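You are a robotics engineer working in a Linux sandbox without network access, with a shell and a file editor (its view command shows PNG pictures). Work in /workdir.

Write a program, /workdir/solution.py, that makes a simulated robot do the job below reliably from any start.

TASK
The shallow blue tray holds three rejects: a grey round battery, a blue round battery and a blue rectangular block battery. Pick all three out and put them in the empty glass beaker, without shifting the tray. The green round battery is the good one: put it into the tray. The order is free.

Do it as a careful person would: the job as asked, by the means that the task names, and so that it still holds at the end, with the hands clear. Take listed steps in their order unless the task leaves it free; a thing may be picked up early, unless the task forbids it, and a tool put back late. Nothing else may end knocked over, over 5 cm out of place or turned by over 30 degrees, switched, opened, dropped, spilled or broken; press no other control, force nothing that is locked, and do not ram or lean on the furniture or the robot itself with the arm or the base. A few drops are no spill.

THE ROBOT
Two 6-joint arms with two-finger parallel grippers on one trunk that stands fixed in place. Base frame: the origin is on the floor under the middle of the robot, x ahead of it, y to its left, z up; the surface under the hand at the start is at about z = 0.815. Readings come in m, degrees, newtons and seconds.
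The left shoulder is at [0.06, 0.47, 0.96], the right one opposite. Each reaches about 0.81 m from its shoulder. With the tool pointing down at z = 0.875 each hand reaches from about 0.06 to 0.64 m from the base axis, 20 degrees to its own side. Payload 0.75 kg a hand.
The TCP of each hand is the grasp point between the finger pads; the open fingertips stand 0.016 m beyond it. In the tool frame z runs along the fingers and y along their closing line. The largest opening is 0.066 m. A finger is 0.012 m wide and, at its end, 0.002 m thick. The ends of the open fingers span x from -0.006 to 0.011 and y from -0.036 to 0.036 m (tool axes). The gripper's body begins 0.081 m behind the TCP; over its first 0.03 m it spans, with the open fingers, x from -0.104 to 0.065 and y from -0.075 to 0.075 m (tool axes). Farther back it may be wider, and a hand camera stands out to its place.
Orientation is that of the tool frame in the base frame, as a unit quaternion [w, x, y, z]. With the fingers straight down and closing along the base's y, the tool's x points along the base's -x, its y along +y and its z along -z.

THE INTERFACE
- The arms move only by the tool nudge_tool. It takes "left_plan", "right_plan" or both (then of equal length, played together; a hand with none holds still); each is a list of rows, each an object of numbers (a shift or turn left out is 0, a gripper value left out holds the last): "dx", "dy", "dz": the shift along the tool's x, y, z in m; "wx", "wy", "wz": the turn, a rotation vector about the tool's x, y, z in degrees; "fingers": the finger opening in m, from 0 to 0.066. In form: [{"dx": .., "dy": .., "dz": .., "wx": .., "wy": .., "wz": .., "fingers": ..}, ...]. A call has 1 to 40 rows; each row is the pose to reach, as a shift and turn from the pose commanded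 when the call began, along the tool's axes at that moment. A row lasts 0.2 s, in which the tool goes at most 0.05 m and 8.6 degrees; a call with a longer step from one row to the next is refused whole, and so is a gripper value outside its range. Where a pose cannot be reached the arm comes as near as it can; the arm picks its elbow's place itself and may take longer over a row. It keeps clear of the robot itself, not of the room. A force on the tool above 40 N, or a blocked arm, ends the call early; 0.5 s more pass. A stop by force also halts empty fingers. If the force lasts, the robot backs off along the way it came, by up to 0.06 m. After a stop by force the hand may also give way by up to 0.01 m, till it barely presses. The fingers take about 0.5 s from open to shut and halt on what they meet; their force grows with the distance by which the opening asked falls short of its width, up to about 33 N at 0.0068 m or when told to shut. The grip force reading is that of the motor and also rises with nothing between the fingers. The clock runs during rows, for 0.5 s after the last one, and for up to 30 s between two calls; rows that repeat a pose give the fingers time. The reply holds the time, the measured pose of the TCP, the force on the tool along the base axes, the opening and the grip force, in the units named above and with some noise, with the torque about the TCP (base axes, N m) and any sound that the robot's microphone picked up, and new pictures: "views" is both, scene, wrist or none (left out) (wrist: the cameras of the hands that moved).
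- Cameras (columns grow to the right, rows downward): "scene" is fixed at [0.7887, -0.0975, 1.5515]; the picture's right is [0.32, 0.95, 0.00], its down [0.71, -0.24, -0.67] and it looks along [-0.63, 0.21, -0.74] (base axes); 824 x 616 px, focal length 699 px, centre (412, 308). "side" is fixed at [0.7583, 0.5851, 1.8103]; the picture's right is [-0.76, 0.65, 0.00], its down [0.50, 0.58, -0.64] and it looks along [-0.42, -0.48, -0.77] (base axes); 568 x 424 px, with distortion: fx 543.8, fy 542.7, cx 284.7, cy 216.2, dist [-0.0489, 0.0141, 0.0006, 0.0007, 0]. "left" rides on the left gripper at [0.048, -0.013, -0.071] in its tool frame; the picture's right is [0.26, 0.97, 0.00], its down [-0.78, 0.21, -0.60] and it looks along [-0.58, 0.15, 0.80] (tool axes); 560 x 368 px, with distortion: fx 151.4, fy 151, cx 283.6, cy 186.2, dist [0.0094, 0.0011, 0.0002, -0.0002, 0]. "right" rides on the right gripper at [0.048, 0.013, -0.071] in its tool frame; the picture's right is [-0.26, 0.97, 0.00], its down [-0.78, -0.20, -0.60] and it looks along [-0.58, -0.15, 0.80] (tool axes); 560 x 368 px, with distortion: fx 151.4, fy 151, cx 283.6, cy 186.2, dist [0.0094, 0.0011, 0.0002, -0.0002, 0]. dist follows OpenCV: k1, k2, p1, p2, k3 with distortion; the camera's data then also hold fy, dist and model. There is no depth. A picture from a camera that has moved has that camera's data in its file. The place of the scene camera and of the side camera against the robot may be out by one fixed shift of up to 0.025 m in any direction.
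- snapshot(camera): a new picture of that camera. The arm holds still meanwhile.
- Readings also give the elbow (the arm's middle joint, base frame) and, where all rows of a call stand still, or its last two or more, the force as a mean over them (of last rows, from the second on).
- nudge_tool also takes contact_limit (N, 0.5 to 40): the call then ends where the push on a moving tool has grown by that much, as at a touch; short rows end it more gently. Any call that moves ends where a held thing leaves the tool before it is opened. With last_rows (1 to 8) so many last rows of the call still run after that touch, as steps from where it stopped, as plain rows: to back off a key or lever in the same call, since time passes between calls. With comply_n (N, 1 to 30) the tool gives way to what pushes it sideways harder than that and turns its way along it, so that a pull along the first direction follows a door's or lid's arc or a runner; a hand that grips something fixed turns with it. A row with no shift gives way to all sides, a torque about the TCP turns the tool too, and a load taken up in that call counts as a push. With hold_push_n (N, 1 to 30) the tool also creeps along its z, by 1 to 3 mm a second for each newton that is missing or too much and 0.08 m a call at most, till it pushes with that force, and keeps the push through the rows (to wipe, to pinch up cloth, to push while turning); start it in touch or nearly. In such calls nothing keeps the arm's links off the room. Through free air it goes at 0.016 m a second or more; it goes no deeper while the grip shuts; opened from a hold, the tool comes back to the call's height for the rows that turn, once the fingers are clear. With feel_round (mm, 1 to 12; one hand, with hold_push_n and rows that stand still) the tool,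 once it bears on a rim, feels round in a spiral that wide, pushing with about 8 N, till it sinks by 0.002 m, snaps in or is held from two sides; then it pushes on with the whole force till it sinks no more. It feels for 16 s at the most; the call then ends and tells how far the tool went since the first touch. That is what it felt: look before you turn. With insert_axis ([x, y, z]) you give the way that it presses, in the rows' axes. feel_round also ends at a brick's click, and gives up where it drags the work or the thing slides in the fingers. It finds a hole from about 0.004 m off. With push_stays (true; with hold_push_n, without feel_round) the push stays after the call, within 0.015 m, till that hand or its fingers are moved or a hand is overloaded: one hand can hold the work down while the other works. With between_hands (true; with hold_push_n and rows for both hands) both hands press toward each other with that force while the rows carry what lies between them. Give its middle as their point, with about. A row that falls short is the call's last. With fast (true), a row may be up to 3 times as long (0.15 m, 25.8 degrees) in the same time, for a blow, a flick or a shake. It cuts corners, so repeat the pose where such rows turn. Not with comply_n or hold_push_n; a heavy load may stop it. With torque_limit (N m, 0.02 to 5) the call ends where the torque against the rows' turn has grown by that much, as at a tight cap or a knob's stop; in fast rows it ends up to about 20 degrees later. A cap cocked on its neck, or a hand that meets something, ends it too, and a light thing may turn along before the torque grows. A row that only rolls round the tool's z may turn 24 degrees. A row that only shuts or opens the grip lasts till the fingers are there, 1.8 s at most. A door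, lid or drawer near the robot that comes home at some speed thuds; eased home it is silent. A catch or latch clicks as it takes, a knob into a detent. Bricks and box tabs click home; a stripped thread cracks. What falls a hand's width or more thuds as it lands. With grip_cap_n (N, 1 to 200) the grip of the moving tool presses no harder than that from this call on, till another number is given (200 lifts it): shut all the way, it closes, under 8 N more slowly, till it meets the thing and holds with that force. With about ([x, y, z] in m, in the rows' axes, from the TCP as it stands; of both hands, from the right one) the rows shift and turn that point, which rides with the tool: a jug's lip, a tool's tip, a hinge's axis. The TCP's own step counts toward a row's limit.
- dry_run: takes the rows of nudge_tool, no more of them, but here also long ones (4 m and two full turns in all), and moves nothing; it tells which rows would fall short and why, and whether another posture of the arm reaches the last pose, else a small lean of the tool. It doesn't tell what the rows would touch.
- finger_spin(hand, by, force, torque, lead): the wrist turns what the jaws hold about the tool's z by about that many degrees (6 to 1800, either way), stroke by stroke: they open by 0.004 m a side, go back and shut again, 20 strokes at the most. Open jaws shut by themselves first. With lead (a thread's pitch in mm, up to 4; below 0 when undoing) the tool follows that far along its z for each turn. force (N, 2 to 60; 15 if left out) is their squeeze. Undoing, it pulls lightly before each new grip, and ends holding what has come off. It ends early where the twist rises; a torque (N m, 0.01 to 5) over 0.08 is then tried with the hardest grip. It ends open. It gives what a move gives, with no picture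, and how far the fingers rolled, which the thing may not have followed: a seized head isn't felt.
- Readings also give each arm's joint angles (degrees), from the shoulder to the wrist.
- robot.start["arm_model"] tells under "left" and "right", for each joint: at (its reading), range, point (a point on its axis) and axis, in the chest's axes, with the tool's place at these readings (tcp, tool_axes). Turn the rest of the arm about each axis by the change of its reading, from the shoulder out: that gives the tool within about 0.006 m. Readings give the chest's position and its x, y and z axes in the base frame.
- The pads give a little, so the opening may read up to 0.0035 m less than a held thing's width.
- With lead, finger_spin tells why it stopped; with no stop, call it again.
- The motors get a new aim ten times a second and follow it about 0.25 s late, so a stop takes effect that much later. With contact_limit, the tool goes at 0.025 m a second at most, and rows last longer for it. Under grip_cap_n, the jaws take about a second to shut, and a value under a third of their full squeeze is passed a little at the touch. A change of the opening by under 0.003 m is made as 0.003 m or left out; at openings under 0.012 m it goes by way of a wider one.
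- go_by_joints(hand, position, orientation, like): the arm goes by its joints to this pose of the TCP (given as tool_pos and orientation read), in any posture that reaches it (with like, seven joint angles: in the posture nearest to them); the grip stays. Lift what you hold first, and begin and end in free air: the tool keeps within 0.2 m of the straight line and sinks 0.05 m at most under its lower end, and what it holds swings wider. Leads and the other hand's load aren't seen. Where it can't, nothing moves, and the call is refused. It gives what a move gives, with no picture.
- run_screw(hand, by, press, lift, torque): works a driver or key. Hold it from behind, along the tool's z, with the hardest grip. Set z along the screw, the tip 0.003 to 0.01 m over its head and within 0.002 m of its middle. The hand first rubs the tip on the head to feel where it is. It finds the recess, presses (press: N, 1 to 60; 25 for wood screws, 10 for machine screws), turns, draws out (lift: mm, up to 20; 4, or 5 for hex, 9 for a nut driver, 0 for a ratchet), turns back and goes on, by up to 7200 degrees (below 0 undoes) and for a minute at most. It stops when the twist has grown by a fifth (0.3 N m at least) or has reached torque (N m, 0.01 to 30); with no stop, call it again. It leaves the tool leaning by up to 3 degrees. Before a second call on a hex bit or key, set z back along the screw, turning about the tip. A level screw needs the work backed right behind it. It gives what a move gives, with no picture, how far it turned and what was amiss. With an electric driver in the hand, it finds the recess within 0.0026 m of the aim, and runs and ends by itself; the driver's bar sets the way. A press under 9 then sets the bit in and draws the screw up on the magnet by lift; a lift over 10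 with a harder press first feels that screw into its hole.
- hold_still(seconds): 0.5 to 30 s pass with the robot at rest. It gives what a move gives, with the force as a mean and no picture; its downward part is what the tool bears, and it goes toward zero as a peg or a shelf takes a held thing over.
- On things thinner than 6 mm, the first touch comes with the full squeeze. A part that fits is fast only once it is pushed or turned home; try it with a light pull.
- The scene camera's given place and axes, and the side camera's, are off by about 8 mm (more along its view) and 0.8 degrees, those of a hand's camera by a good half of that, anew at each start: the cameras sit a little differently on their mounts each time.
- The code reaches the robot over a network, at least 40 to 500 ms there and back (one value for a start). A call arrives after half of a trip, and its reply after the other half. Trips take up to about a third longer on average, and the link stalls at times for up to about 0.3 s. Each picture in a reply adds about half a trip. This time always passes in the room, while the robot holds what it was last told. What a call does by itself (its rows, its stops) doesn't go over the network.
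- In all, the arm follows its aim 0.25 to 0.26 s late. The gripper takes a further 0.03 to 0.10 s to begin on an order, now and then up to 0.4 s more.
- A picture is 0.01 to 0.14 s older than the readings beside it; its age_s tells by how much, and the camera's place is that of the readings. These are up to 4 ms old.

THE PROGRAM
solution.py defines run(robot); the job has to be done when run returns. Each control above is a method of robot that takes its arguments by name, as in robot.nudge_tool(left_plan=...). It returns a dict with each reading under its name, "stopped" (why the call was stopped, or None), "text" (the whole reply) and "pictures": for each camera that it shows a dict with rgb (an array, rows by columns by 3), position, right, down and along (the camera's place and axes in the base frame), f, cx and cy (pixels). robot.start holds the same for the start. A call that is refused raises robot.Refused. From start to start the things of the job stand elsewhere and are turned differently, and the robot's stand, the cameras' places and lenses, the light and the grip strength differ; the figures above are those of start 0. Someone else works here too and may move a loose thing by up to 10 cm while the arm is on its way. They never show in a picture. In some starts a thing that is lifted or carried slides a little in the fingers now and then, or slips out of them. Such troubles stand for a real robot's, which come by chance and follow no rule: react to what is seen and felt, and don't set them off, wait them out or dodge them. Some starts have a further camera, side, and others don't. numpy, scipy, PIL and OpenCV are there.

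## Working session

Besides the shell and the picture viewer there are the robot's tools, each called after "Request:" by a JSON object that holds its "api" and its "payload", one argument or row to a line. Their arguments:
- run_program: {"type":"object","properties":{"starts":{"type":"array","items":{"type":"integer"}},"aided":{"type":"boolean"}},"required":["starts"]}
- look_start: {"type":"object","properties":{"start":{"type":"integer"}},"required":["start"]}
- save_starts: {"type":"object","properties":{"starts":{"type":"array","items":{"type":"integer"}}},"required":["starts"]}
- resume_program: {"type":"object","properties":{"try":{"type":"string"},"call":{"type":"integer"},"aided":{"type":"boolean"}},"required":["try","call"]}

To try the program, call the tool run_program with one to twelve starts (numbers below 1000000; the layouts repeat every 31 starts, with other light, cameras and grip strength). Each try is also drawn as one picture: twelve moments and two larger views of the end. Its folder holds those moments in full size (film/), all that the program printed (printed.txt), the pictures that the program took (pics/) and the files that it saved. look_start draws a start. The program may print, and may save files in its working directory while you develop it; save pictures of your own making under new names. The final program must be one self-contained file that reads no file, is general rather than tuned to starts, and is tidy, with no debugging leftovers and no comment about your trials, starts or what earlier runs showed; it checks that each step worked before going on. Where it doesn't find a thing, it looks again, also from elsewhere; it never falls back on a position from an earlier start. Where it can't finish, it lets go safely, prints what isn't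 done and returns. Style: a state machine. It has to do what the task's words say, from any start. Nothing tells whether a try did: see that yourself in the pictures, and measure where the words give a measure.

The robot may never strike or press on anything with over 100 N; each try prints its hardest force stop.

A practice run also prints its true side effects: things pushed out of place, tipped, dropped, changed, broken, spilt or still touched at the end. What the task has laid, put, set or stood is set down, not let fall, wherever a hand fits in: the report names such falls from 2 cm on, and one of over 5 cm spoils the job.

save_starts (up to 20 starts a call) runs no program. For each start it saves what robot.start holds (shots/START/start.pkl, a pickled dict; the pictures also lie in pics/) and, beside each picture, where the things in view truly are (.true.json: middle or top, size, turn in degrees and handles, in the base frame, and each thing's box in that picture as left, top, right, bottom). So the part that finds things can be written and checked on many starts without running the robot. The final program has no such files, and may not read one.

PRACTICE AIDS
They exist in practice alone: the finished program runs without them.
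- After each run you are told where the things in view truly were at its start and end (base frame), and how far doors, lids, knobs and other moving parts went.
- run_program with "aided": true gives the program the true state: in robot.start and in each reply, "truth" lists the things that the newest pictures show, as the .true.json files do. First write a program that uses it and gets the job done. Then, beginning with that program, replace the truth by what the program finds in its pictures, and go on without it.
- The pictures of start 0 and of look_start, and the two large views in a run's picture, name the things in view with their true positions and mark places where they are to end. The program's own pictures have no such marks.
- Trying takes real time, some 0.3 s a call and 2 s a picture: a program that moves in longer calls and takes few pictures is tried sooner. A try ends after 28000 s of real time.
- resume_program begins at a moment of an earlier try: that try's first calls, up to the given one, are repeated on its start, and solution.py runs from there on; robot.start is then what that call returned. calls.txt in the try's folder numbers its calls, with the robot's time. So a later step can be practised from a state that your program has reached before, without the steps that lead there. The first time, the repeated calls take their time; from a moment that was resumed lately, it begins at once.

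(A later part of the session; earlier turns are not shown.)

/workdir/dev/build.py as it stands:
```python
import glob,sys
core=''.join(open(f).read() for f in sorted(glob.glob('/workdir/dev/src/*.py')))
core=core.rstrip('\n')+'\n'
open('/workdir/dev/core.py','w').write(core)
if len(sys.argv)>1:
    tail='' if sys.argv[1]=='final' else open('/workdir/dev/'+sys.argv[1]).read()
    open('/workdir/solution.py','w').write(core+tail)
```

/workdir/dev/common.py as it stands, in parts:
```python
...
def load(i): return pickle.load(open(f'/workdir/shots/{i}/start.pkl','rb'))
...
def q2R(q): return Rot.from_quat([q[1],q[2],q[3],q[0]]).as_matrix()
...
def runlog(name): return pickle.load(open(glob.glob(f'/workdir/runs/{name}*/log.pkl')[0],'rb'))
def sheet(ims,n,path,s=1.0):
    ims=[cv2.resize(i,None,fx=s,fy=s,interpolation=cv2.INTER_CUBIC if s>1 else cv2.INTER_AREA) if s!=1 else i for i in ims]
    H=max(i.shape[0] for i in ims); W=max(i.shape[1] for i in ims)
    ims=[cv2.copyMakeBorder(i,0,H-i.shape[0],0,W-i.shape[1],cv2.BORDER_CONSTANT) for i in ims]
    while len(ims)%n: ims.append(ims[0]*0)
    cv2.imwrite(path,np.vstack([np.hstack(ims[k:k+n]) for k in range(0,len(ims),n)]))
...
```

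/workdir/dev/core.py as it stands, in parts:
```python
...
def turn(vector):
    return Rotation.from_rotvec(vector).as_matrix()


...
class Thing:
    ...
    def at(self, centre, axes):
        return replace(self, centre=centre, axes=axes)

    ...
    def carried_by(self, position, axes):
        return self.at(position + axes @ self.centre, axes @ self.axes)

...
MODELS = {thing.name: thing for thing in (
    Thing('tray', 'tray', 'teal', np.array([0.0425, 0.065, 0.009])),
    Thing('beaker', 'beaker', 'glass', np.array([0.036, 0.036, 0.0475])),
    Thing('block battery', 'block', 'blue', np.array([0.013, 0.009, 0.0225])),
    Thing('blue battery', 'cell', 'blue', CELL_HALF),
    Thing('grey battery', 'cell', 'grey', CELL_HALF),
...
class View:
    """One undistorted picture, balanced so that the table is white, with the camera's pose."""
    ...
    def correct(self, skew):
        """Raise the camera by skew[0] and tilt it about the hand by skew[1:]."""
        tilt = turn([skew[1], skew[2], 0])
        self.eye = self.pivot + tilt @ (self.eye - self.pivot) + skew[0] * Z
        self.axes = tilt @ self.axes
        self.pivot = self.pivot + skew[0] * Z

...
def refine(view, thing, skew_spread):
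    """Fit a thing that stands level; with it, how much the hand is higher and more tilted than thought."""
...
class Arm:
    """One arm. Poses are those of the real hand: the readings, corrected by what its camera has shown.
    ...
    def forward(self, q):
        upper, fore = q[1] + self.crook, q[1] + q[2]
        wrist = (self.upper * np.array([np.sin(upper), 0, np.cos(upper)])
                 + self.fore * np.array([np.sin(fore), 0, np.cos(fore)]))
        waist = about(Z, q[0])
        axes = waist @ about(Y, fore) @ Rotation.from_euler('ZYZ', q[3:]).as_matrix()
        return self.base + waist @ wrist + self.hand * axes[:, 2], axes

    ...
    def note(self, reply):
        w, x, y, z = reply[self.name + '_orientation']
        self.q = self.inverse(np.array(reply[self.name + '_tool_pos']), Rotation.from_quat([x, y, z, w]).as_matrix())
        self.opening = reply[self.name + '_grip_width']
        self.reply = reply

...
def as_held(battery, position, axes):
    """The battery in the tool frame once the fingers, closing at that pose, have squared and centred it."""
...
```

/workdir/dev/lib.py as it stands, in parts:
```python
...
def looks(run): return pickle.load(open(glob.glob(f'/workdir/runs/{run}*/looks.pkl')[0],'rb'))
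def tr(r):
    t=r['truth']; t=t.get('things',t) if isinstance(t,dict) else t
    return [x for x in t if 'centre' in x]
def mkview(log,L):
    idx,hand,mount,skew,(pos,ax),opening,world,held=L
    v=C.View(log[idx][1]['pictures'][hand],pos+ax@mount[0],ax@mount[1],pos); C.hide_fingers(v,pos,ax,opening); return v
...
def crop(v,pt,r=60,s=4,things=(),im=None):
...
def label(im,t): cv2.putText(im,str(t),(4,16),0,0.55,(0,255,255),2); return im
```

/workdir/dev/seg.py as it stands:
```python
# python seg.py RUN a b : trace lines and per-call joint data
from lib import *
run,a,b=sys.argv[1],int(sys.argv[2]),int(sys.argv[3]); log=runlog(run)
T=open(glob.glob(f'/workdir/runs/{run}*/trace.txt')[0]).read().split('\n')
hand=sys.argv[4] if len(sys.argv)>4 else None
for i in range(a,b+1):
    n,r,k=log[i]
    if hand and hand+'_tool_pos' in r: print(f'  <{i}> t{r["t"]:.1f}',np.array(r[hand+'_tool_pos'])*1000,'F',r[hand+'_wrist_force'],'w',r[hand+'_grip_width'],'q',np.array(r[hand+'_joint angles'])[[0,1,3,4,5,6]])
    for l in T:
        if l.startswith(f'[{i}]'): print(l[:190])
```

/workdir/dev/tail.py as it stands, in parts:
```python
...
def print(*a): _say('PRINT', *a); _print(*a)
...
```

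View /workdir/runs/016_start30/film.png

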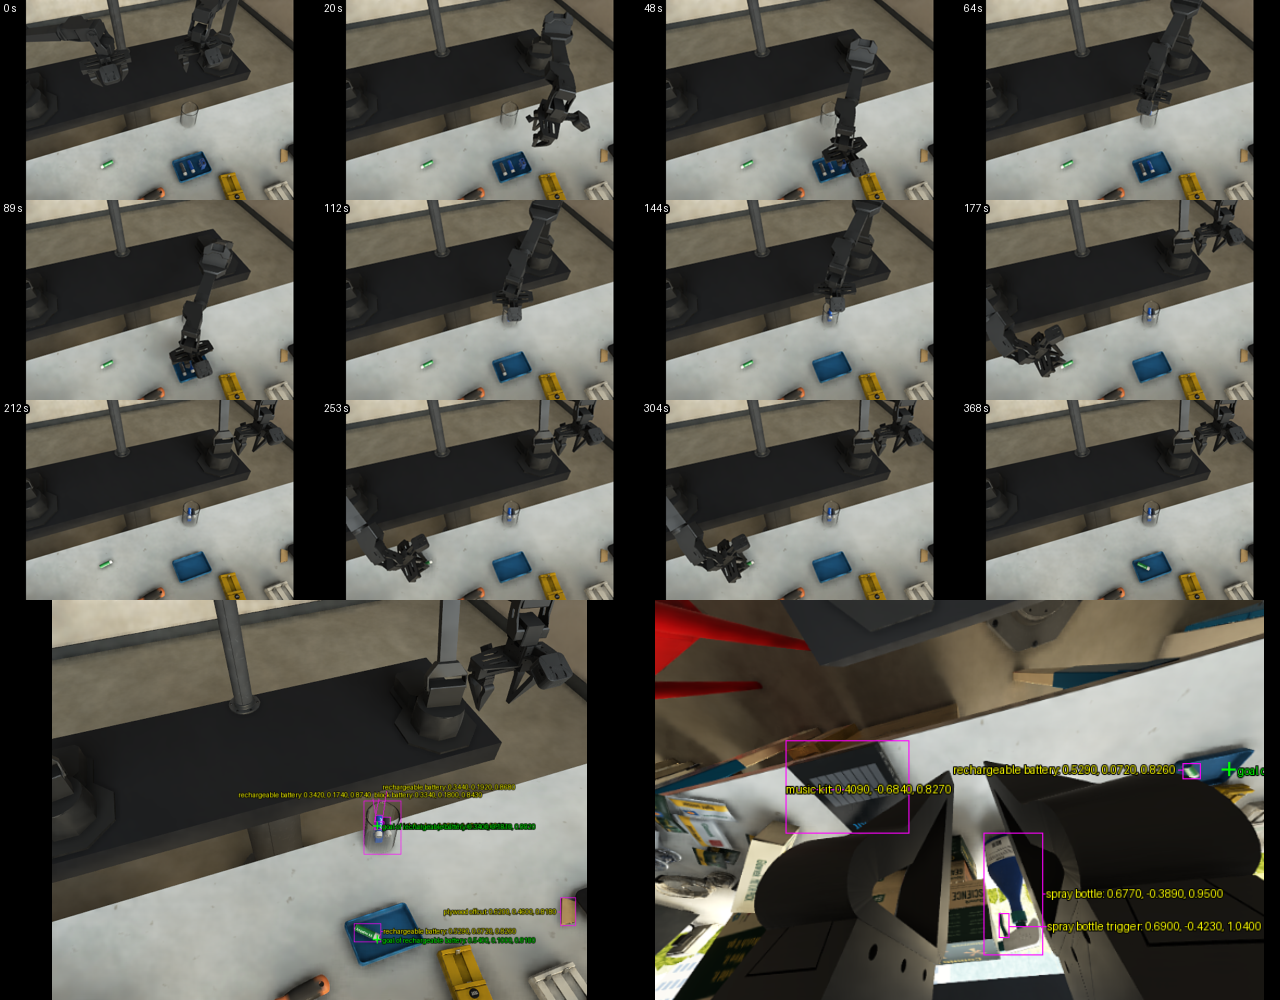

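```bash
cd /workdir/dev; python seg.py 016_start13 122 140 right | cut -c1-170; python - <<'EOF'
from lib import *
log=runlog('016_start13')
for i in range(122,141):
    r=log[i][1]
    if r.get('truth'): print(i,[(x['name'][:12],x['centre']) for x in tr(r) if 'batter' in x['name'] and x['centre'][0]>0.44 and x['centre'][0]<0.56 and abs(x['centre'][1])<0.07])
EOF
cat looks.py
```

```text
  <122> t283.0 [ 357.7 -174.1  829.5] F [15.3, 11.6, -5.6] w 0.0129 q [38.8 41.3 77.2 12.8 88.7 20.7]
  <123> t284.5 [ 358.7 -173.3  834.4] F [13.6, 11.6, -6.3] w 0.0129 q [38.8 40.7 77.2 12.7 88.7 20.6]
[123]   lift lag [-0.06 -2.87  0.2   0.29 -0.38  0.04]
[123] == GRASP -> CARRY right green battery t 284 w 0.0129  [('battery', [0.49, 0.0, 0.824]), ('lab bea', [0.376, -0.015, 0.862])]
  <124> t287.4 [ 360.1 -172.6  989.1] F [0.9, 1.5, -8.3] w 0.0129 q [ 38.7  31.4  62.7  13.8 111.6  26. ]
  <125> t293.9 [492.4 -19.  893.2] F [-3.2, -2.3, 3.5] w 0.0129 q [ 36.8  51.5  46.5  33.2  69.5 102.2]
[125]   travel right [492. -18. 897.] miss [-0.1 -1.  -0.6] lag [-0.07 -0.56  0.16  0.38 -0.67 -0.12] [0 1 1 1 0 0]
[125]   held ([3.6, 0.0, 12.2], 'was', [3.2, -0.0, 12.1], 'turn', 16.0)
[125]   refine tray [492.5   3.6 824. ] -3.4 moved [1.8 1.6] skew [-6.   1.2 -1.3] share 1.0
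[125]   accept tray 0.54 True armskew [-2.6 -1.5  0.4]
[125] == CARRY -> CARRY right green battery t 294 w 0.0129 cost 0.7 lean 32 roll 0 
  <126> t296.7 [486.2 -26.4 987.3] F [27.3, 21.1, 2.8] w 0.0129 q [ 36.6  47.5  36.   30.9  81.9 110.1]
  <127> t300.2 [485.5 -16.5 902.9] F [3.0, 1.9, 5.8] w 0.0129 q [42.  53.8 35.8 15.6 78.1 99.1]
[127]   travel right [486. -18. 899.] miss [-0.3  1.1  1.1] lag [-0.01 -0.7   0.66  0.26 -0.68 -0.42] [1 1 1 1 0 0]
[127]   held ([3.6, 0.0, 12.2], 'was', [3.6, 0.0, 12.2], 'turn', 0.0)
[127]   refine tray [491.    5.6 824. ] -2.6 moved [2.4 2. ] skew [-0.4 -0.2  0.4] share 1.0
[127]   accept tray 0.53 True armskew [-2.9 -1.7  0.8]
[127] == CARRY -> RELEASE right green battery t 300 w 0.0129 cost 2.5 lean 18 roll 8 
  <128> t303.2 [486.3 -14.7 870.5] F [-8.6, -7.8, 1.8] w 0.0129 q [42.  56.5 36.8 15.9 75.6 97.7]
[128]   creep 0.03 off [ 1.8  0.7 28.3] lean 1.4 lag [ 0.08 -0.31 -0.47  0.05  0.17 -0.13] [1 1 1 1 0 0]
[128]   held ([3.6, 0.0, 12.2], 'was', [3.6, 0.0, 12.2], 'turn', 0.0)
[128]   refine tray [491.1   5.3 824. ] -2.8 moved [ 0.1 -0.3] skew [ 0.4  0.  -0. ] share 1.0
[128]   accept tray 1.0 True armskew [-2.5 -1.7  0.8]
  <129> t305.5 [485.9 -15.8 850.3] F [-15.2, -13.1, 2.6] w 0.0129 q [42.  58.3 36.8 15.8 75.  97.1]
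[129]   creep 0.012 off [ 1.1 -0.4  8.4] lean 2.5 lag [ 0.15 -0.58 -0.5  -0.02 -0.15  0.11] [1 1 1 0 0 0]
[129]   line_up True off [ 1.2 -0.3  8.1] lag [ 0.15 -0.58 -0.5  -0.02 -0.15  0.11] [1 1 1 0 0 0]
  <130> t306.8 [486.  -15.5 849.2] F [-9.4, -9.9, 2.6] w 0.0129 q [42.1 58.5 36.8 15.7 74.8 97.1]
  <131> t308.1 [486.8 -14.9 847. ] F [9.1, 8.2, 6.7] w 0.0129 q [42.1 58.5 37.  15.7 74.2 97.2]
  <132> t309.4 [486.5 -15.  846.8] F [-19.1, -17.5, 1.6] w 0.0129 q [42.1 58.5 37.1 15.7 74.2 97.3]
  <133> t310.8 [486.5 -14.8 846.7] F [-2.2, -2.4, 4.6] w 0.0129 q [42.1 58.6 37.  15.7 74.3 97.3]
  <134> t312.1 [486.3 -14.4 846.6] F [-22.2, -19.6, 1.7] w 0.0129 q [42.1 59.4 35.5 15.8 75.5 97.3]
  <135> t313.4 [485.8 -15.8 841.6] F [-2.5, -2.3, 3.9] w 0.0129 q [42.  59.5 36.2 15.8 75.1 97.3]
[135]   sink left -0.6 off [ 1.  -0.4 -0.6] lag [-2.2  -0.58] 
  <136> t315.3 [485.  -16.3 838. ] F [19.9, 16.8, 8.8] w 0.02 q [42.  59.4 36.9 15.8 74.4 97.3]
  <137> t316.8 [485.2 -17.5 838.7] F [21.1, 17.4, -2.8] w 0.0197 q [42.1 59.1 37.5 15.5 74.3 97.2]
  <138> t318.3 [484.8 -17.  841.6] F [28.8, 24.6, -2.7] w 0.0199 q [42.1 58.9 37.2 15.6 74.6 97.4]
[138]   lift lag [ 0.12 -2.76 -0.92  0.11  0.19 -0.12]
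[138] == RELEASE -> VERIFY right green battery t 318 w 0.0199  [('battery', [0.489, 0.002, 0.824]), ('lab bea', [0.376, -0.015, 0.862])]
  <139> t321.2 [456.1 -41.9 997.8] F [23.4, 21.2, 5.6] w 0.0199 q [ 42.1  43.9  35.9  15.1  89.9 101.5]
  <140> t323.3 [474.9 -78.9 985.5] F [23.1, 19.9, 4.7] w 0.0657 q [40.2 36.6 50.9  9.1 80.1 98.3]
[140]   travel right [476. -80. 989.] miss [-0.7  1.4 -6.1] lag [-0.3  -3.04  0.28  0.21 -0.55 -0.17] [0 0 1 1 0 0]
[140]   refine tray [489.4   9.1 824. ] -2.7 moved [-1.3  4.1] skew [-2.7  0.9  1.1] share 1.0
[140]   accept tray 0.67 True armskew [-5.2 -0.8  1.9]
[140]   refine green battery [477.4   4.6 825.5] 119.4 moved [-0.1 -0.5] skew [0. 0. 0.] share 0.95
[140]   accept green battery 0.97 True armskew [-5.2 -0.8  1.9]
[140] == VERIFY -> CHOOSE right green battery t 323 w 0.0657  [('battery', [0.489, 0.002, 0.824]), ('lab bea', [0.376, -0.015, 0.862])]
[140] == CHOOSE -> FINISH right green battery t 323 w 0.0657 cost 2.5 lean 18 roll 8 
122 [('battery tray', [0.49, 0.0, 0.824])]
123 [('battery tray', [0.49, 0.0, 0.824])]
124 [('battery tray', [0.49, 0.0, 0.824])]
125 [('rechargeable', [0.485, -0.003, 0.882]), ('battery tray', [0.49, 0.0, 0.824])]
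126 [('rechargeable', [0.479, -0.012, 0.975]), ('battery tray', [0.49, 0.0, 0.824])]
127 [('rechargeable', [0.478, -0.006, 0.886]), ('battery tray', [0.49, 0.0, 0.824])]
128 [('rechargeable', [0.478, -0.004, 0.854]), ('battery tray', [0.49, 0.0, 0.824])]
129 [('rechargeable', [0.477, -0.006, 0.834]), ('battery tray', [0.49, 0.0, 0.824])]
130 [('rechargeable', [0.478, -0.006, 0.833]), ('battery tray', [0.49, 0.0, 0.824])]
131 [('rechargeable', [0.478, -0.005, 0.832]), ('battery tray', [0.49, 0.001, 0.824])]
132 [('rechargeable', [0.478, -0.005, 0.831]), ('battery tray', [0.49, 0.001, 0.824])]
133 [('rechargeable', [0.478, -0.005, 0.831]), ('battery tray', [0.49, 0.001, 0.824])]
134 [('rechargeable', [0.478, -0.004, 0.831]), ('battery tray', [0.49, 0.001, 0.824])]
135 [('rechargeable', [0.477, -0.006, 0.828]), ('battery tray', [0.488, 0.001, 0.824])]
136 [('rechargeable', [0.477, -0.005, 0.826]), ('battery tray', [0.489, 0.002, 0.824])]
137 [('rechargeable', [0.478, -0.004, 0.826]), ('battery tray', [0.49, 0.002, 0.824])]
138 [('rechargeable', [0.478, -0.004, 0.826]), ('battery tray', [0.489, 0.002, 0.824])]
139 [('rechargeable', [0.478, -0.004, 0.826]), ('battery tray', [0.489, 0.002, 0.824])]
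140 [('rechargeable', [0.478, -0.004, 0.826]), ('battery tray', [0.489, 0.002, 0.824])]
# draw the looks of a run with the fitted models: python looks.py RUN [idx ...]
import sys; from common import *; import core as C
def draw_look(log,L,scale=1.5):
    idx,hand,mount,skew,pose,opening,world,held=L
    r=log[idx][1]; p=r['pictures'][hand]
    pos,ax=pose
    v=C.View(p,pos+ax@mount[0],ax@mount[1],pos)
    im=cv2.undistort(p['rgb'],K(p),np.array(p['dist']))[:,:,::-1]
    im=cv2.resize(im,None,fx=scale,fy=scale,interpolation=cv2.INTER_CUBIC)
    def dots(P,c):
        for u in v.pixels(P):
            u=(u+0.5)*scale-0.5
            if abs(u).max()<5000: cv2.circle(im,(int(u[0]*8),int(u[1]*8)),6,c,-1,cv2.LINE_AA,3)
    for n,(c,a) in world.items():
        t=C.MODELS[n].at(c,a); dots(t.outline(v.eye,40)[0],(0,255,255))
    if held:
        t=C.MODELS[held[0]].at(held[1],held[2]).carried_by(pos,ax); dots(t.outline(v.eye,40)[0],(255,0,255))
    dots(pos+C.tip_corners(opening)@ax.T,(0,0,255))
    cv2.putText(im,f'{idx} {hand}',(5,20),0,0.6,(0,255,255),2)
    return im
if __name__=='__main__':
    run=sys.argv[1]; log=runlog(run); LL=pickle.load(open(glob.glob(f'/workdir/runs/{run}*/looks.pkl')[0],'rb'))
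    want=[int(a) for a in sys.argv[2:]]
    ims=[draw_look(log,L) for L in LL if not want or L[0] in want]
    sheet(ims,2 if len(ims)<=6 else 3,'../out/a.jpg',1 if len(ims)<=6 else 0.7)
```

```bash
cd /workdir/dev; cat t_held.py; python - <<'EOF'
from lib import *
log=runlog('016_start13')
print([x for x in tr(log[125][1]) if 'recharge' in x['name']])
ims=[]
for run,ids in (('016_start13',(121,125,127,89,91,93)),('016_start17',(50,103)),('013_start13',(93,94))):
    log=runlog(run); LL=looks(run)
    for L in LL:
        if L[0] in ids and L[7]:
            if not ims or L[0] in (89,50,103,93) and (run,L[0])!=('016_start13',93):
                j=max(i for i in range(L[0]) if log[i][2] and log[i][2].get('grip_cap_n') and log[i][2].get('views'))
                r=log[j][1]; class_=type('R',(),{'start':log[0][1]}); arm=C.Arm(class_,L[1]); arm.note(r); pos,ax=arm.forward(arm.q)
                v=C.View(r['pictures'][L[1]],pos+ax@L[2][0],ax@L[2][1],pos); ims.append(label(crop(v,pos+ax@C.TIP,50,3),f'{run[-2:]} grasp {j}'))
            v=mkview(log,L); t=C.MODELS[L[7][0]].at(*L[7][1:]).carried_by(*L[4])
            ims.append(label(crop(v,L[4][0]+L[4][1]@C.TIP,50,3,[(t,(255,0,255))]),f'{run[-2:]} {L[0]}'))
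sheet(ims,5,'../out/a.jpg')
EOF
```

```text
from lib import *
import time
rng=np.random.default_rng(0)
ims=[]
for run in sys.argv[1:]:
    log=runlog(run); LL=looks(run); last=None; cur=None
    for L in LL:
        idx,hand,mount,skew,pose,opening,world,held=L
        if held is None: last=L; cur=None; continue
        if cur is None:
            k=[i for i in range(last[0],idx) if log[i][2] and log[i][2].get('grip_cap_n') and log[i][2].get('views')][-1]
            r=log[k][1]; R=q2R(r[hand+'_orientation']); pos=np.array(r[hand+'_tool_pos'])+last[3][0]*C.Z; ax=C.turn([*last[3][1:],0])@R
            v0=mkview(log,(k,hand,mount,last[3],(pos,ax),r[hand+'_grip_width'],None,None))
            name=held[0]; th=C.MODELS[name].at(*last[6][name])
            vl=mkview(log,last)
            if 'tray' in last[6] and C.MODELS['tray'].at(*last[6]['tray']).side_distance(th.centre)<0:
                _,sk,_=C.refine(vl,C.MODELS['tray'].at(*last[6]['tray']),np.array([.0005,.003,.003])); vl.correct(sk); th=C.refine(vl,th,np.zeros(3))[0]
            else:
                for _ in range(2):
                    th,sk,_=C.refine(vl,th,np.array([.008,0,0])); vl.correct(sk)
                    pos=pos+sk[0]*C.Z; v0.correct(sk)
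                print('   green: tips above table at closing', round(1000*(pos[2]+C.lowest(C.tip_corners(0.027),ax)-C.TABLE),1))
            cur=C.with_markings(v0,C.as_held(th,pos,ax),pos,ax)
            ims.append(label(crop(v0,pos+ax@cur.centre,55,2,[(cur.carried_by(pos,ax),(255,0,255))]),f'{run[4:]} {k}'))
        v=mkview(log,L); t0=time.time(); f=C.follow_held(v,cur,*pose); dt=time.time()-t0
        ang=lambda a,b: round(float(np.degrees(C.turn_vector(a.axes@b.axes.T)[1])))
        out=[]
        for d,a in ((0.008,0),(-0.008,0),(0,24),(0.004,-24)):
            pad=C.TIP-0.005*C.Z; way=cur.axes[:,0] if cur.shape=='cell' else C.Z
            p=cur.at(pad+C.about(C.Y,a*C.DEG)@(cur.centre+d*way-pad),C.about(C.Y,a*C.DEG)@cur.axes)
            g=C.follow_held(v,p,*pose); out.append(f'{np.linalg.norm(g.centre-cur.centre)*1000:.0f}/{ang(g,cur)}')
        print(run,idx,held[0][:5],len(cur.markings[0]),cur.centre*1000,'->',(f.centre-cur.centre)*1000,ang(f,cur),'perturbed',out,round(dt,2))
        if len(ims)%2: ims.append(label(crop(v,pose[0]+pose[1]@cur.centre,55,2,[(f.carried_by(*pose),(255,0,255))]),idx))
sheet(ims,8,'../out/a.jpg')
[{'name': 'rechargeable battery', 'centre': [0.367, -0.005, 0.839], 'size': [0.05, 0.014, 0.014], 'yaw': -140.0, 'tilt': 129, 'foot_top_z': [0.824, 0.854]}, {'name': 'rechargeable battery', 'centre': [0.37, -0.01, 0.826], 'size': [0.05, 0.014, 0.014], 'yaw': 63.0, 'tilt': 75, 'foot_top_z': [0.817, 0.835]}, {'name': 'rechargeable battery', 'centre': [0.485, -0.003, 0.882], 'size': [0.05, 0.014, 0.014], 'yaw': 109.0, 'tilt': 14, 'foot_top_z': [0.873, 0.891]}]
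```

View /workdir/out/a.jpg

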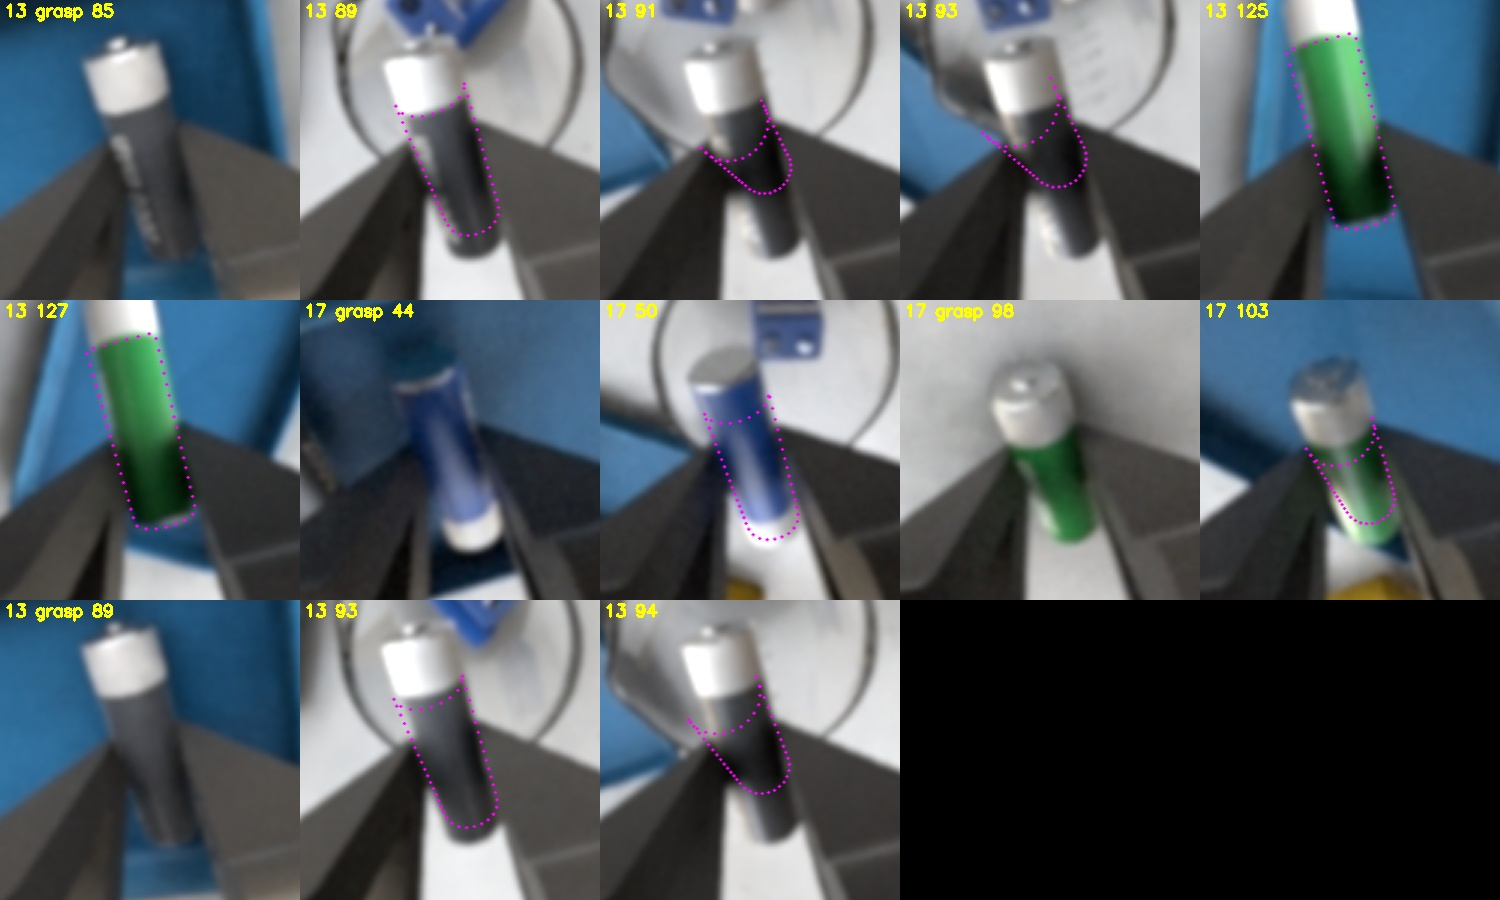

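```bash
cd /workdir/dev; cat > t_slide.py <<'EOF'
# true motion of the held battery in the tool frame, call by call
from lib import *
for d in sorted(sum((glob.glob(f'/workdir/runs/{a}*') for a in sys.argv[1:]),[])):
    log=pickle.load(open(d+'/log.pkl','rb')); out=[]
    for hand in ('left','right'):
        seq=[]
        for i,(n,r,k) in enumerate(log+[('',{hand+'_grasp_force':0,hand+'_tool_pos':0},None)]):
            if hand+'_tool_pos' not in r: continue
            if r[hand+'_grasp_force']>8 and r[hand+'_grip_width']>0.008:
                p=np.array(r[hand+'_tool_pos']); R=q2R(r[hand+'_orientation'])
                c=[(np.array(x['centre'])-p)@R for x in tr(r) if x['name'] in('rechargeable battery','block battery')]
                c=[x for x in c if np.linalg.norm(x-[0,0,.015])<0.03]
                if c: seq.append((i,min(c,key=lambda x:np.linalg.norm(x-[0,0,.015]))*1000))
            elif seq:
                dv=np.array([c for _,c in seq])-seq[0][1]; j=np.linalg.norm(dv[:,[0,2]],axis=1).argmax()
                out.append((seq[0][0],f'{seq[0][0]}:{dv[j].round().astype(int).tolist()}')); seq=[]
    print(d[-11:],*[o for _,o in sorted(out)])
EOF
python t_slide.py 011 013 016
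```

```text
/011_start0 22:[-1, -1, 0] 45:[-2, -2, 1] 65:[-1, -1, 1] 98:[4, -1, 1]
/011_start1 22:[2, -3, -1] 40:[1, -2, -1] 61:[2, -2, 0] 83:[-2, 2, 0]
/011_start2 23:[-1, 4, -3] 67:[-1, 1, -2] 88:[1, 0, 0] 112:[1, -1, -1]
/011_start3 19:[-3, 1, 1] 38:[-1, 2, 0] 59:[-1, 1, -1] 90:[1, 1, 0]
/011_start4 20:[-5, -4, 7] 40:[-6, -3, 3] 63:[-5, -1, 2] 94:[-3, 7, -4]
/011_start5 23:[2, -1, 0] 41:[0, 0, 1] 59:[1, -2, 0] 90:[0, 0, 1]
/011_start6 19:[3, -2, -5] 39:[5, -3, -4] 63:[5, -7, -10] 90:[-7, 7, 5]
/011_start7 22:[2, 3, -1] 39:[2, 3, -1] 62:[1, 3, -1] 92:[3, -1, 1]
013_start11 21:[4, 0, -4] 44:[3, -2, -5] 71:[3, -2, -6] 102:[15, 3, 1]
013_start12 23:[3, -3, -3] 46:[4, -3, -3] 69:[1, -2, 1] 100:[4, 0, 1]
013_start13 22:[-1, 0, -1] 63:[0, 0, -1] 89:[7, -5, -2] 120:[-5, 2, 5]
/013_start2 21:[-2, 5, -3] 45:[0, 1, -3] 79:[0, -1, 1] 115:[1, -1, -1]
/013_start8 25:[2, 1, 0] 50:[2, 0, 0] 73:[2, 0, -1] 102:[-3, 2, -1]
/013_start9 26:[4, -1, 1] 50:[2, 2, -4] 72:[2, 1, -1] 113:[-1, -1, 2]
016_start13 23:[1, -1, 0] 51:[3, 0, -2] 85:[6, -4, -1] 120:[-8, 2, 5]
016_start14 22:[2, 2, -4] 48:[3, 1, -1] 74:[3, 0, 0] 114:[3, 1, -2]
016_start15 21:[-2, 0, 0] 42:[-3, 1, 0] 65:[-3, 1, 0] 93:[-4, 1, -1]
016_start17 21:[2, 0, -1] 44:[2, -1, 0] 69:[3, -2, 1] 98:[2, -5, 2]
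016_start26 22:[-3, -4, 3] 42:[-1, 0, -2] 70:[-2, 1, -2] 98:[-4, -2, 5]
016_start30 22:[3, 0, 2] 43:[-1, 0, -2] 66:[1, -1, -3] 103:[-1, 0, 0] 126:[-1, 0, 1] 157:[-3, 2, 0]
```

```bash
cd /workdir/dev; cat > held_set.py <<'EOF'
# collect (grasp view, later views, held-as-grasped) from logged runs
from lib import *
def cases(*prefixes):
    for d in sorted(sum((glob.glob(f'/workdir/runs/{a}*') for a in prefixes),[])):
        run=d.split('/')[-1]; log=runlog(run); LL=looks(run); last=cur=None
        for L in LL:
            idx,hand,mount,skew,pose,opening,world,held=L
            if held is None: last=L; cur=None; continue
            if cur is None:
                k=[i for i in range(last[0],idx) if log[i][2] and log[i][2].get('grip_cap_n') and log[i][2].get('views')][-1]
                r=log[k][1]; R=q2R(r[hand+'_orientation']); pos=np.array(r[hand+'_tool_pos'])+last[3][0]*C.Z; ax=C.turn([*last[3][1:],0])@R
                v0=mkview(log,(k,hand,mount,last[3],(pos,ax),r[hand+'_grip_width'],None,None))
                name=held[0]; th=C.MODELS[name].at(*last[6][name]); vl=mkview(log,last)
                if th.on_tray_floor:
                    _,sk,_=C.refine(vl,C.MODELS['tray'].at(*last[6]['tray']),np.array([.0005,.003,.003])); vl.correct(sk); th=C.refine(vl,th,np.zeros(3))[0]
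                else:
                    th,sk,_=C.refine(vl,th,np.array([.002,0,0])); pos=pos+sk[0]*C.Z; v0.correct(sk)
                cur=C.as_held(th,pos,ax)
                yield run,k,True,v0,(pos,ax),cur
            yield run,idx,False,mkview(log,L),pose,cur
EOF
cat > t_h2.py <<'EOF'
from held_set import *
ims=[]
want={'011_start6':(63,90),'013_start11':(102,),'016_start30':(22,43,66,157),'011_start4':(20,94),'013_start2':(21,)}
for run,k,first,v,pose,held in cases(*want):
    if first: on=k in want[run]; n=0
    n+=1
    if on and n in(1,3): ims.append(label(crop(v,pose[0]+pose[1]@C.TIP,50,3,[(held.carried_by(*pose),(255,0,255))]),f'{run[4:]} {k}'))
sheet(ims,6,'../out/a.jpg',0.85)
EOF
python t_h2.py
```

```text
(no output)
```

View /workdir/out/a.jpg

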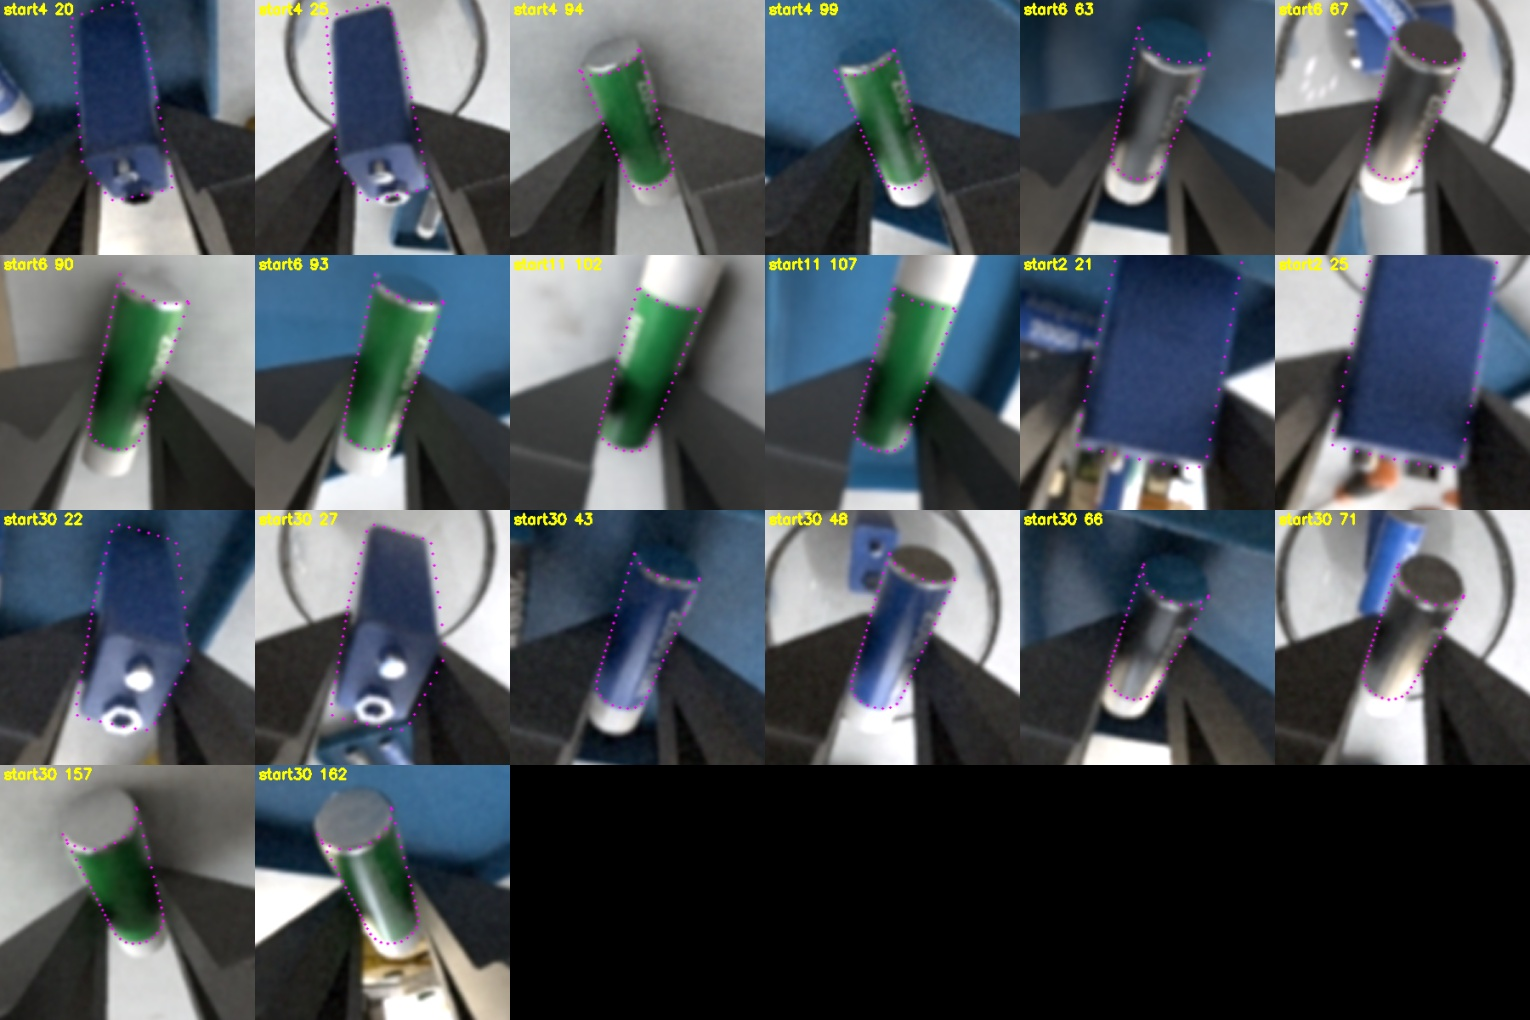

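```bash
cd /workdir/dev; wc -l src/*.py tail.py build.py; cat src/a_head.py src/b_things.py
```

```text
  115 src/a_head.py
  119 src/b_things.py
  345 src/c_vision.py
  280 src/d_arm.py
  207 src/e_plan.py
  460 src/f_job.py
   56 tail.py
    7 build.py
 1589 total
"""Move three reject batteries from the tray to the beaker and the green one into the tray.

The fixed camera says roughly where things are. Every grasp and release is then aimed by fitting
the known shapes to the hand's own camera, which is calibrated on the fingers it sees. The job
itself is the state machine in class Job. Lengths are in metres and angles in radians.
"""
import itertools
from dataclasses import dataclass, replace
from enum import Enum, auto

import cv2
import numpy as np
from scipy.ndimage import gaussian_filter1d
from scipy.spatial.transform import Rotation

DEG = np.pi / 180
X, Y, Z = np.eye(3)
DOWN = np.diag([-1.0, 1.0, -1.0])

TABLE = 0.815
WORK_AREA = ((0.15, 0.78), (-0.50, 0.45))
TRAY_FLOOR = 0.0035
TRAY_CORNER = 0.008
TRAY_WALL = 0.004
TRAY_TAPER = 0.003
TRAY_BEAD = 0.0015
RIM_RADIUS = 0.034
BEAKER_BORE = 0.033
SLEEVE = (-0.0245, 0.0135)

TIP = np.array([0.0036, 0.0, 0.016])
MAX_OPENING = 0.066


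# ---------------------------------------------------------------- geometry

def turn(vector):
    return Rotation.from_rotvec(vector).as_matrix()


def turn_vector(matrix):
    return Rotation.from_matrix(matrix).as_rotvec()


def about(axis, angles):
    return turn(np.multiply.outer(angles, axis))


def length(vectors):
    return np.linalg.norm(vectors, axis=-1)


def unit(vectors):
    return vectors / np.maximum(length(vectors), 1e-12)[..., None]


def combinations(*values):
    return np.array(list(itertools.product(*values)), float)


def ramp(values, low, high):
    """-1 at low, +1 at high."""
    return np.clip(2 * (values - low) / (high - low) - 1, -1, 1)


def circle(radius, count):
    angles = np.arange(count) * 2 * np.pi / count
    return radius * np.c_[np.cos(angles), np.sin(angles), np.zeros(count)]


def rounded_rectangle(half_x, half_y, radius, z):
    arcs = circle(radius, 16)
    quarters = [np.roll(arcs, -4 * k, axis=0)[:5] + [sx * (half_x - radius), sy * (half_y - radius), z]
                for k, (sx, sy) in enumerate(((1, 1), (-1, 1), (-1, -1), (1, -1)))]
    return np.vstack(quarters)


def box_distance(offsets, half):
    beyond = np.abs(offsets) - half
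    return length(np.maximum(beyond, 0)) + np.minimum(beyond.max(-1), 0)


def hull_order(points, eye):
    """Indices of the points that make up their silhouette as seen from eye, in order."""
    along = unit(points.mean(0) - eye)
    across = unit(np.cross(along, np.eye(3)[np.abs(along).argmin()]))
    rays = (points - eye) @ np.array([across, np.cross(along, across), along]).T
    flat = 1000 * rays[:, :2] / np.maximum(rays[:, 2:], 1e-3)
    return cv2.convexHull(flat.astype(np.float32), returnPoints=False).ravel()


def trace(corners, eye, count):
    """Evenly spaced points on a closed contour, with their outward normals as seen from eye."""
    edges = np.roll(corners, -1, axis=0) - corners
    seen = length(np.cross(edges, unit(corners - eye)))
    ends = np.cumsum(seen)
    marks = (np.arange(count) + 0.5) / count * ends[-1]
    index = np.searchsorted(ends, marks)
    points = corners[index] + edges[index] * (1 - (ends[index] - marks) / seen[index])[:, None]
    normals = unit(np.cross(edges[index], points - eye))
    return points, normals * np.sign(np.sum(normals * (points - points.mean(0))))


def finger_corners(opening, side, sections):
    """Corners of one finger's cross sections (z, x from, x to, inner y, outer y) in the tool frame."""
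    return np.array([[x, side * (opening / 2 + y), z]
                     for z, x0, x1, y0, y1 in sections for x in (x0, x1) for y in (y0, y1)])


FINGER = ((0.016, -0.0012, 0.0085, 0.0, 0.0018),
          (-0.024, -0.0164, 0.0164, 0.0042, 0.0196),
          (-0.050, -0.029, 0.031, 0.004, 0.027),
          (-0.066, -0.031, 0.029, 0.004, 0.027))


# ---------------------------------------------------------------- the things of the job

@dataclass(eq=False)
class Thing:
    """A shape of known size at a pose. A cell's x runs toward its cap, a block's z toward its terminals."""
    name: str
    shape: str
    colour: str
    half: np.ndarray
    centre: np.ndarray = None
    axes: np.ndarray = None
    markings: tuple = None

    def at(self, centre, axes):
        return replace(self, centre=centre, axes=axes)

    def seen_from(self, position, axes):
        return self.at((self.centre - position) @ axes, axes.T @ self.axes)

    def carried_by(self, position, axes):
        return self.at(position + axes @ self.centre, axes @ self.axes)

    def local(self, points):
        return (points - self.centre) @ self.axes

    def world(self, points):
        return self.centre + points @ self.axes.T

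    @property
    def half_height(self):
        rise = np.abs(self.axes[2])
        if self.shape == 'cell':
            return rise[0] * self.half[0] + np.hypot(rise[1], rise[2]) * self.half[1]
        return rise @ self.half

    @property
    def top(self):
        return self.centre[2] + self.half_height

    @property
    def bottom(self):
        return self.centre[2] - self.half_height

    @property
    def on_tray_floor(self):
        return self.bottom > TABLE + TRAY_FLOOR / 2

    def rests(self):
        """The ways it can lie on a level surface."""
        if self.shape == 'block':
            return [np.eye(3), about(X, 90 * DEG), about(Y, 90 * DEG)]
        return [np.eye(3)]

    def corners(self):
        """Points, in its own frame, whose hull is the thing."""
        a, b, c = self.half
        if self.shape == 'tray':
            return np.vstack([rounded_rectangle(a, b, TRAY_CORNER, c),
                              rounded_rectangle(a - TRAY_TAPER, b - TRAY_TAPER, TRAY_CORNER - TRAY_TAPER, -c)])
        if self.shape == 'block':
            return np.vstack([rounded_rectangle(a, b, 0.002, z) for z in (-c, c)])
        if self.shape == 'cell':
            return np.vstack([np.roll(circle(b, 12), 1, axis=1) + end * X for end in (-a, a)])
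        return np.vstack([circle(a, 24) + end * Z for end in (-c, c)])

    def outline(self, eye, count):
        """Points and normals of the contour that shows best: silhouette, a cell's sleeve, the beaker's rim."""
        own_eye = self.local(eye)
        if self.shape == 'beaker':
            contour = circle(RIM_RADIUS, 72) + self.half[2] * Z
        elif self.shape == 'cell':
            facing = unit(own_eye * [0, 1, 1])
            angles = np.linspace(-90, 90, 9)[:, None] * DEG
            arc = self.half[1] * (np.cos(angles) * facing + np.sin(angles) * np.cross(X, facing))
            contour = np.vstack([arc + SLEEVE[0] * X, arc[::-1] + SLEEVE[1] * X])
        else:
            corners = self.corners()
            contour = corners[hull_order(corners, own_eye)]
        return trace(self.world(contour), eye, count)

    def rim_edges(self, eye):
        """The tray's rim where it stands out: its outer edge, or its inner edge on walls that face the eye."""
        a, b, c = self.half - TRAY_BEAD
        points, normals = trace(self.world(rounded_rectangle(a, b, TRAY_CORNER - TRAY_BEAD, c)), eye, 160)
        beyond = self.side_distance(points + 0.001 * unit(eye - points)) - self.side_distance(points)
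        normals[beyond > 0.00015] *= -1
        return points + TRAY_BEAD * normals, normals

    def side_distance(self, points):
        """Level distance from the outer side of the tray or the beaker; below zero within."""
        flat = self.local(points)[..., :2]
        if self.shape == 'tray':
            return box_distance(flat, self.half[:2] - TRAY_CORNER) - TRAY_CORNER
        return length(flat) - self.half[0]

    def distance(self, points):
        """Distance of points from the thing; tray and beaker count by their walls."""
        if self.shape == 'block':
            return box_distance(self.local(points), self.half)
        if self.shape == 'cell':
            own = self.local(points)
            return box_distance(np.stack([own[..., 0], length(own[..., 1:])], -1), self.half[:2])
        wall = TRAY_WALL if self.shape == 'tray' else self.half[0] - BEAKER_BORE
        offsets = np.stack([self.side_distance(points) + wall / 2, points[..., 2] - self.centre[2]], -1)
        return box_distance(offsets, np.array([wall / 2, self.half[2]]))


CELL_HALF = np.array([0.025, 0.007, 0.007])
MODELS = {thing.name: thing for thing in (
    Thing('tray', 'tray', 'teal', np.array([0.0425, 0.065, 0.009])),
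    Thing('beaker', 'beaker', 'glass', np.array([0.036, 0.036, 0.0475])),
    Thing('block battery', 'block', 'blue', np.array([0.013, 0.009, 0.0225])),
    Thing('blue battery', 'cell', 'blue', CELL_HALF),
    Thing('grey battery', 'cell', 'grey', CELL_HALF),
    Thing('green battery', 'cell', 'green', CELL_HALF))}
REJECTS = ('block battery', 'blue battery', 'grey battery')
GOOD = 'green battery'
```

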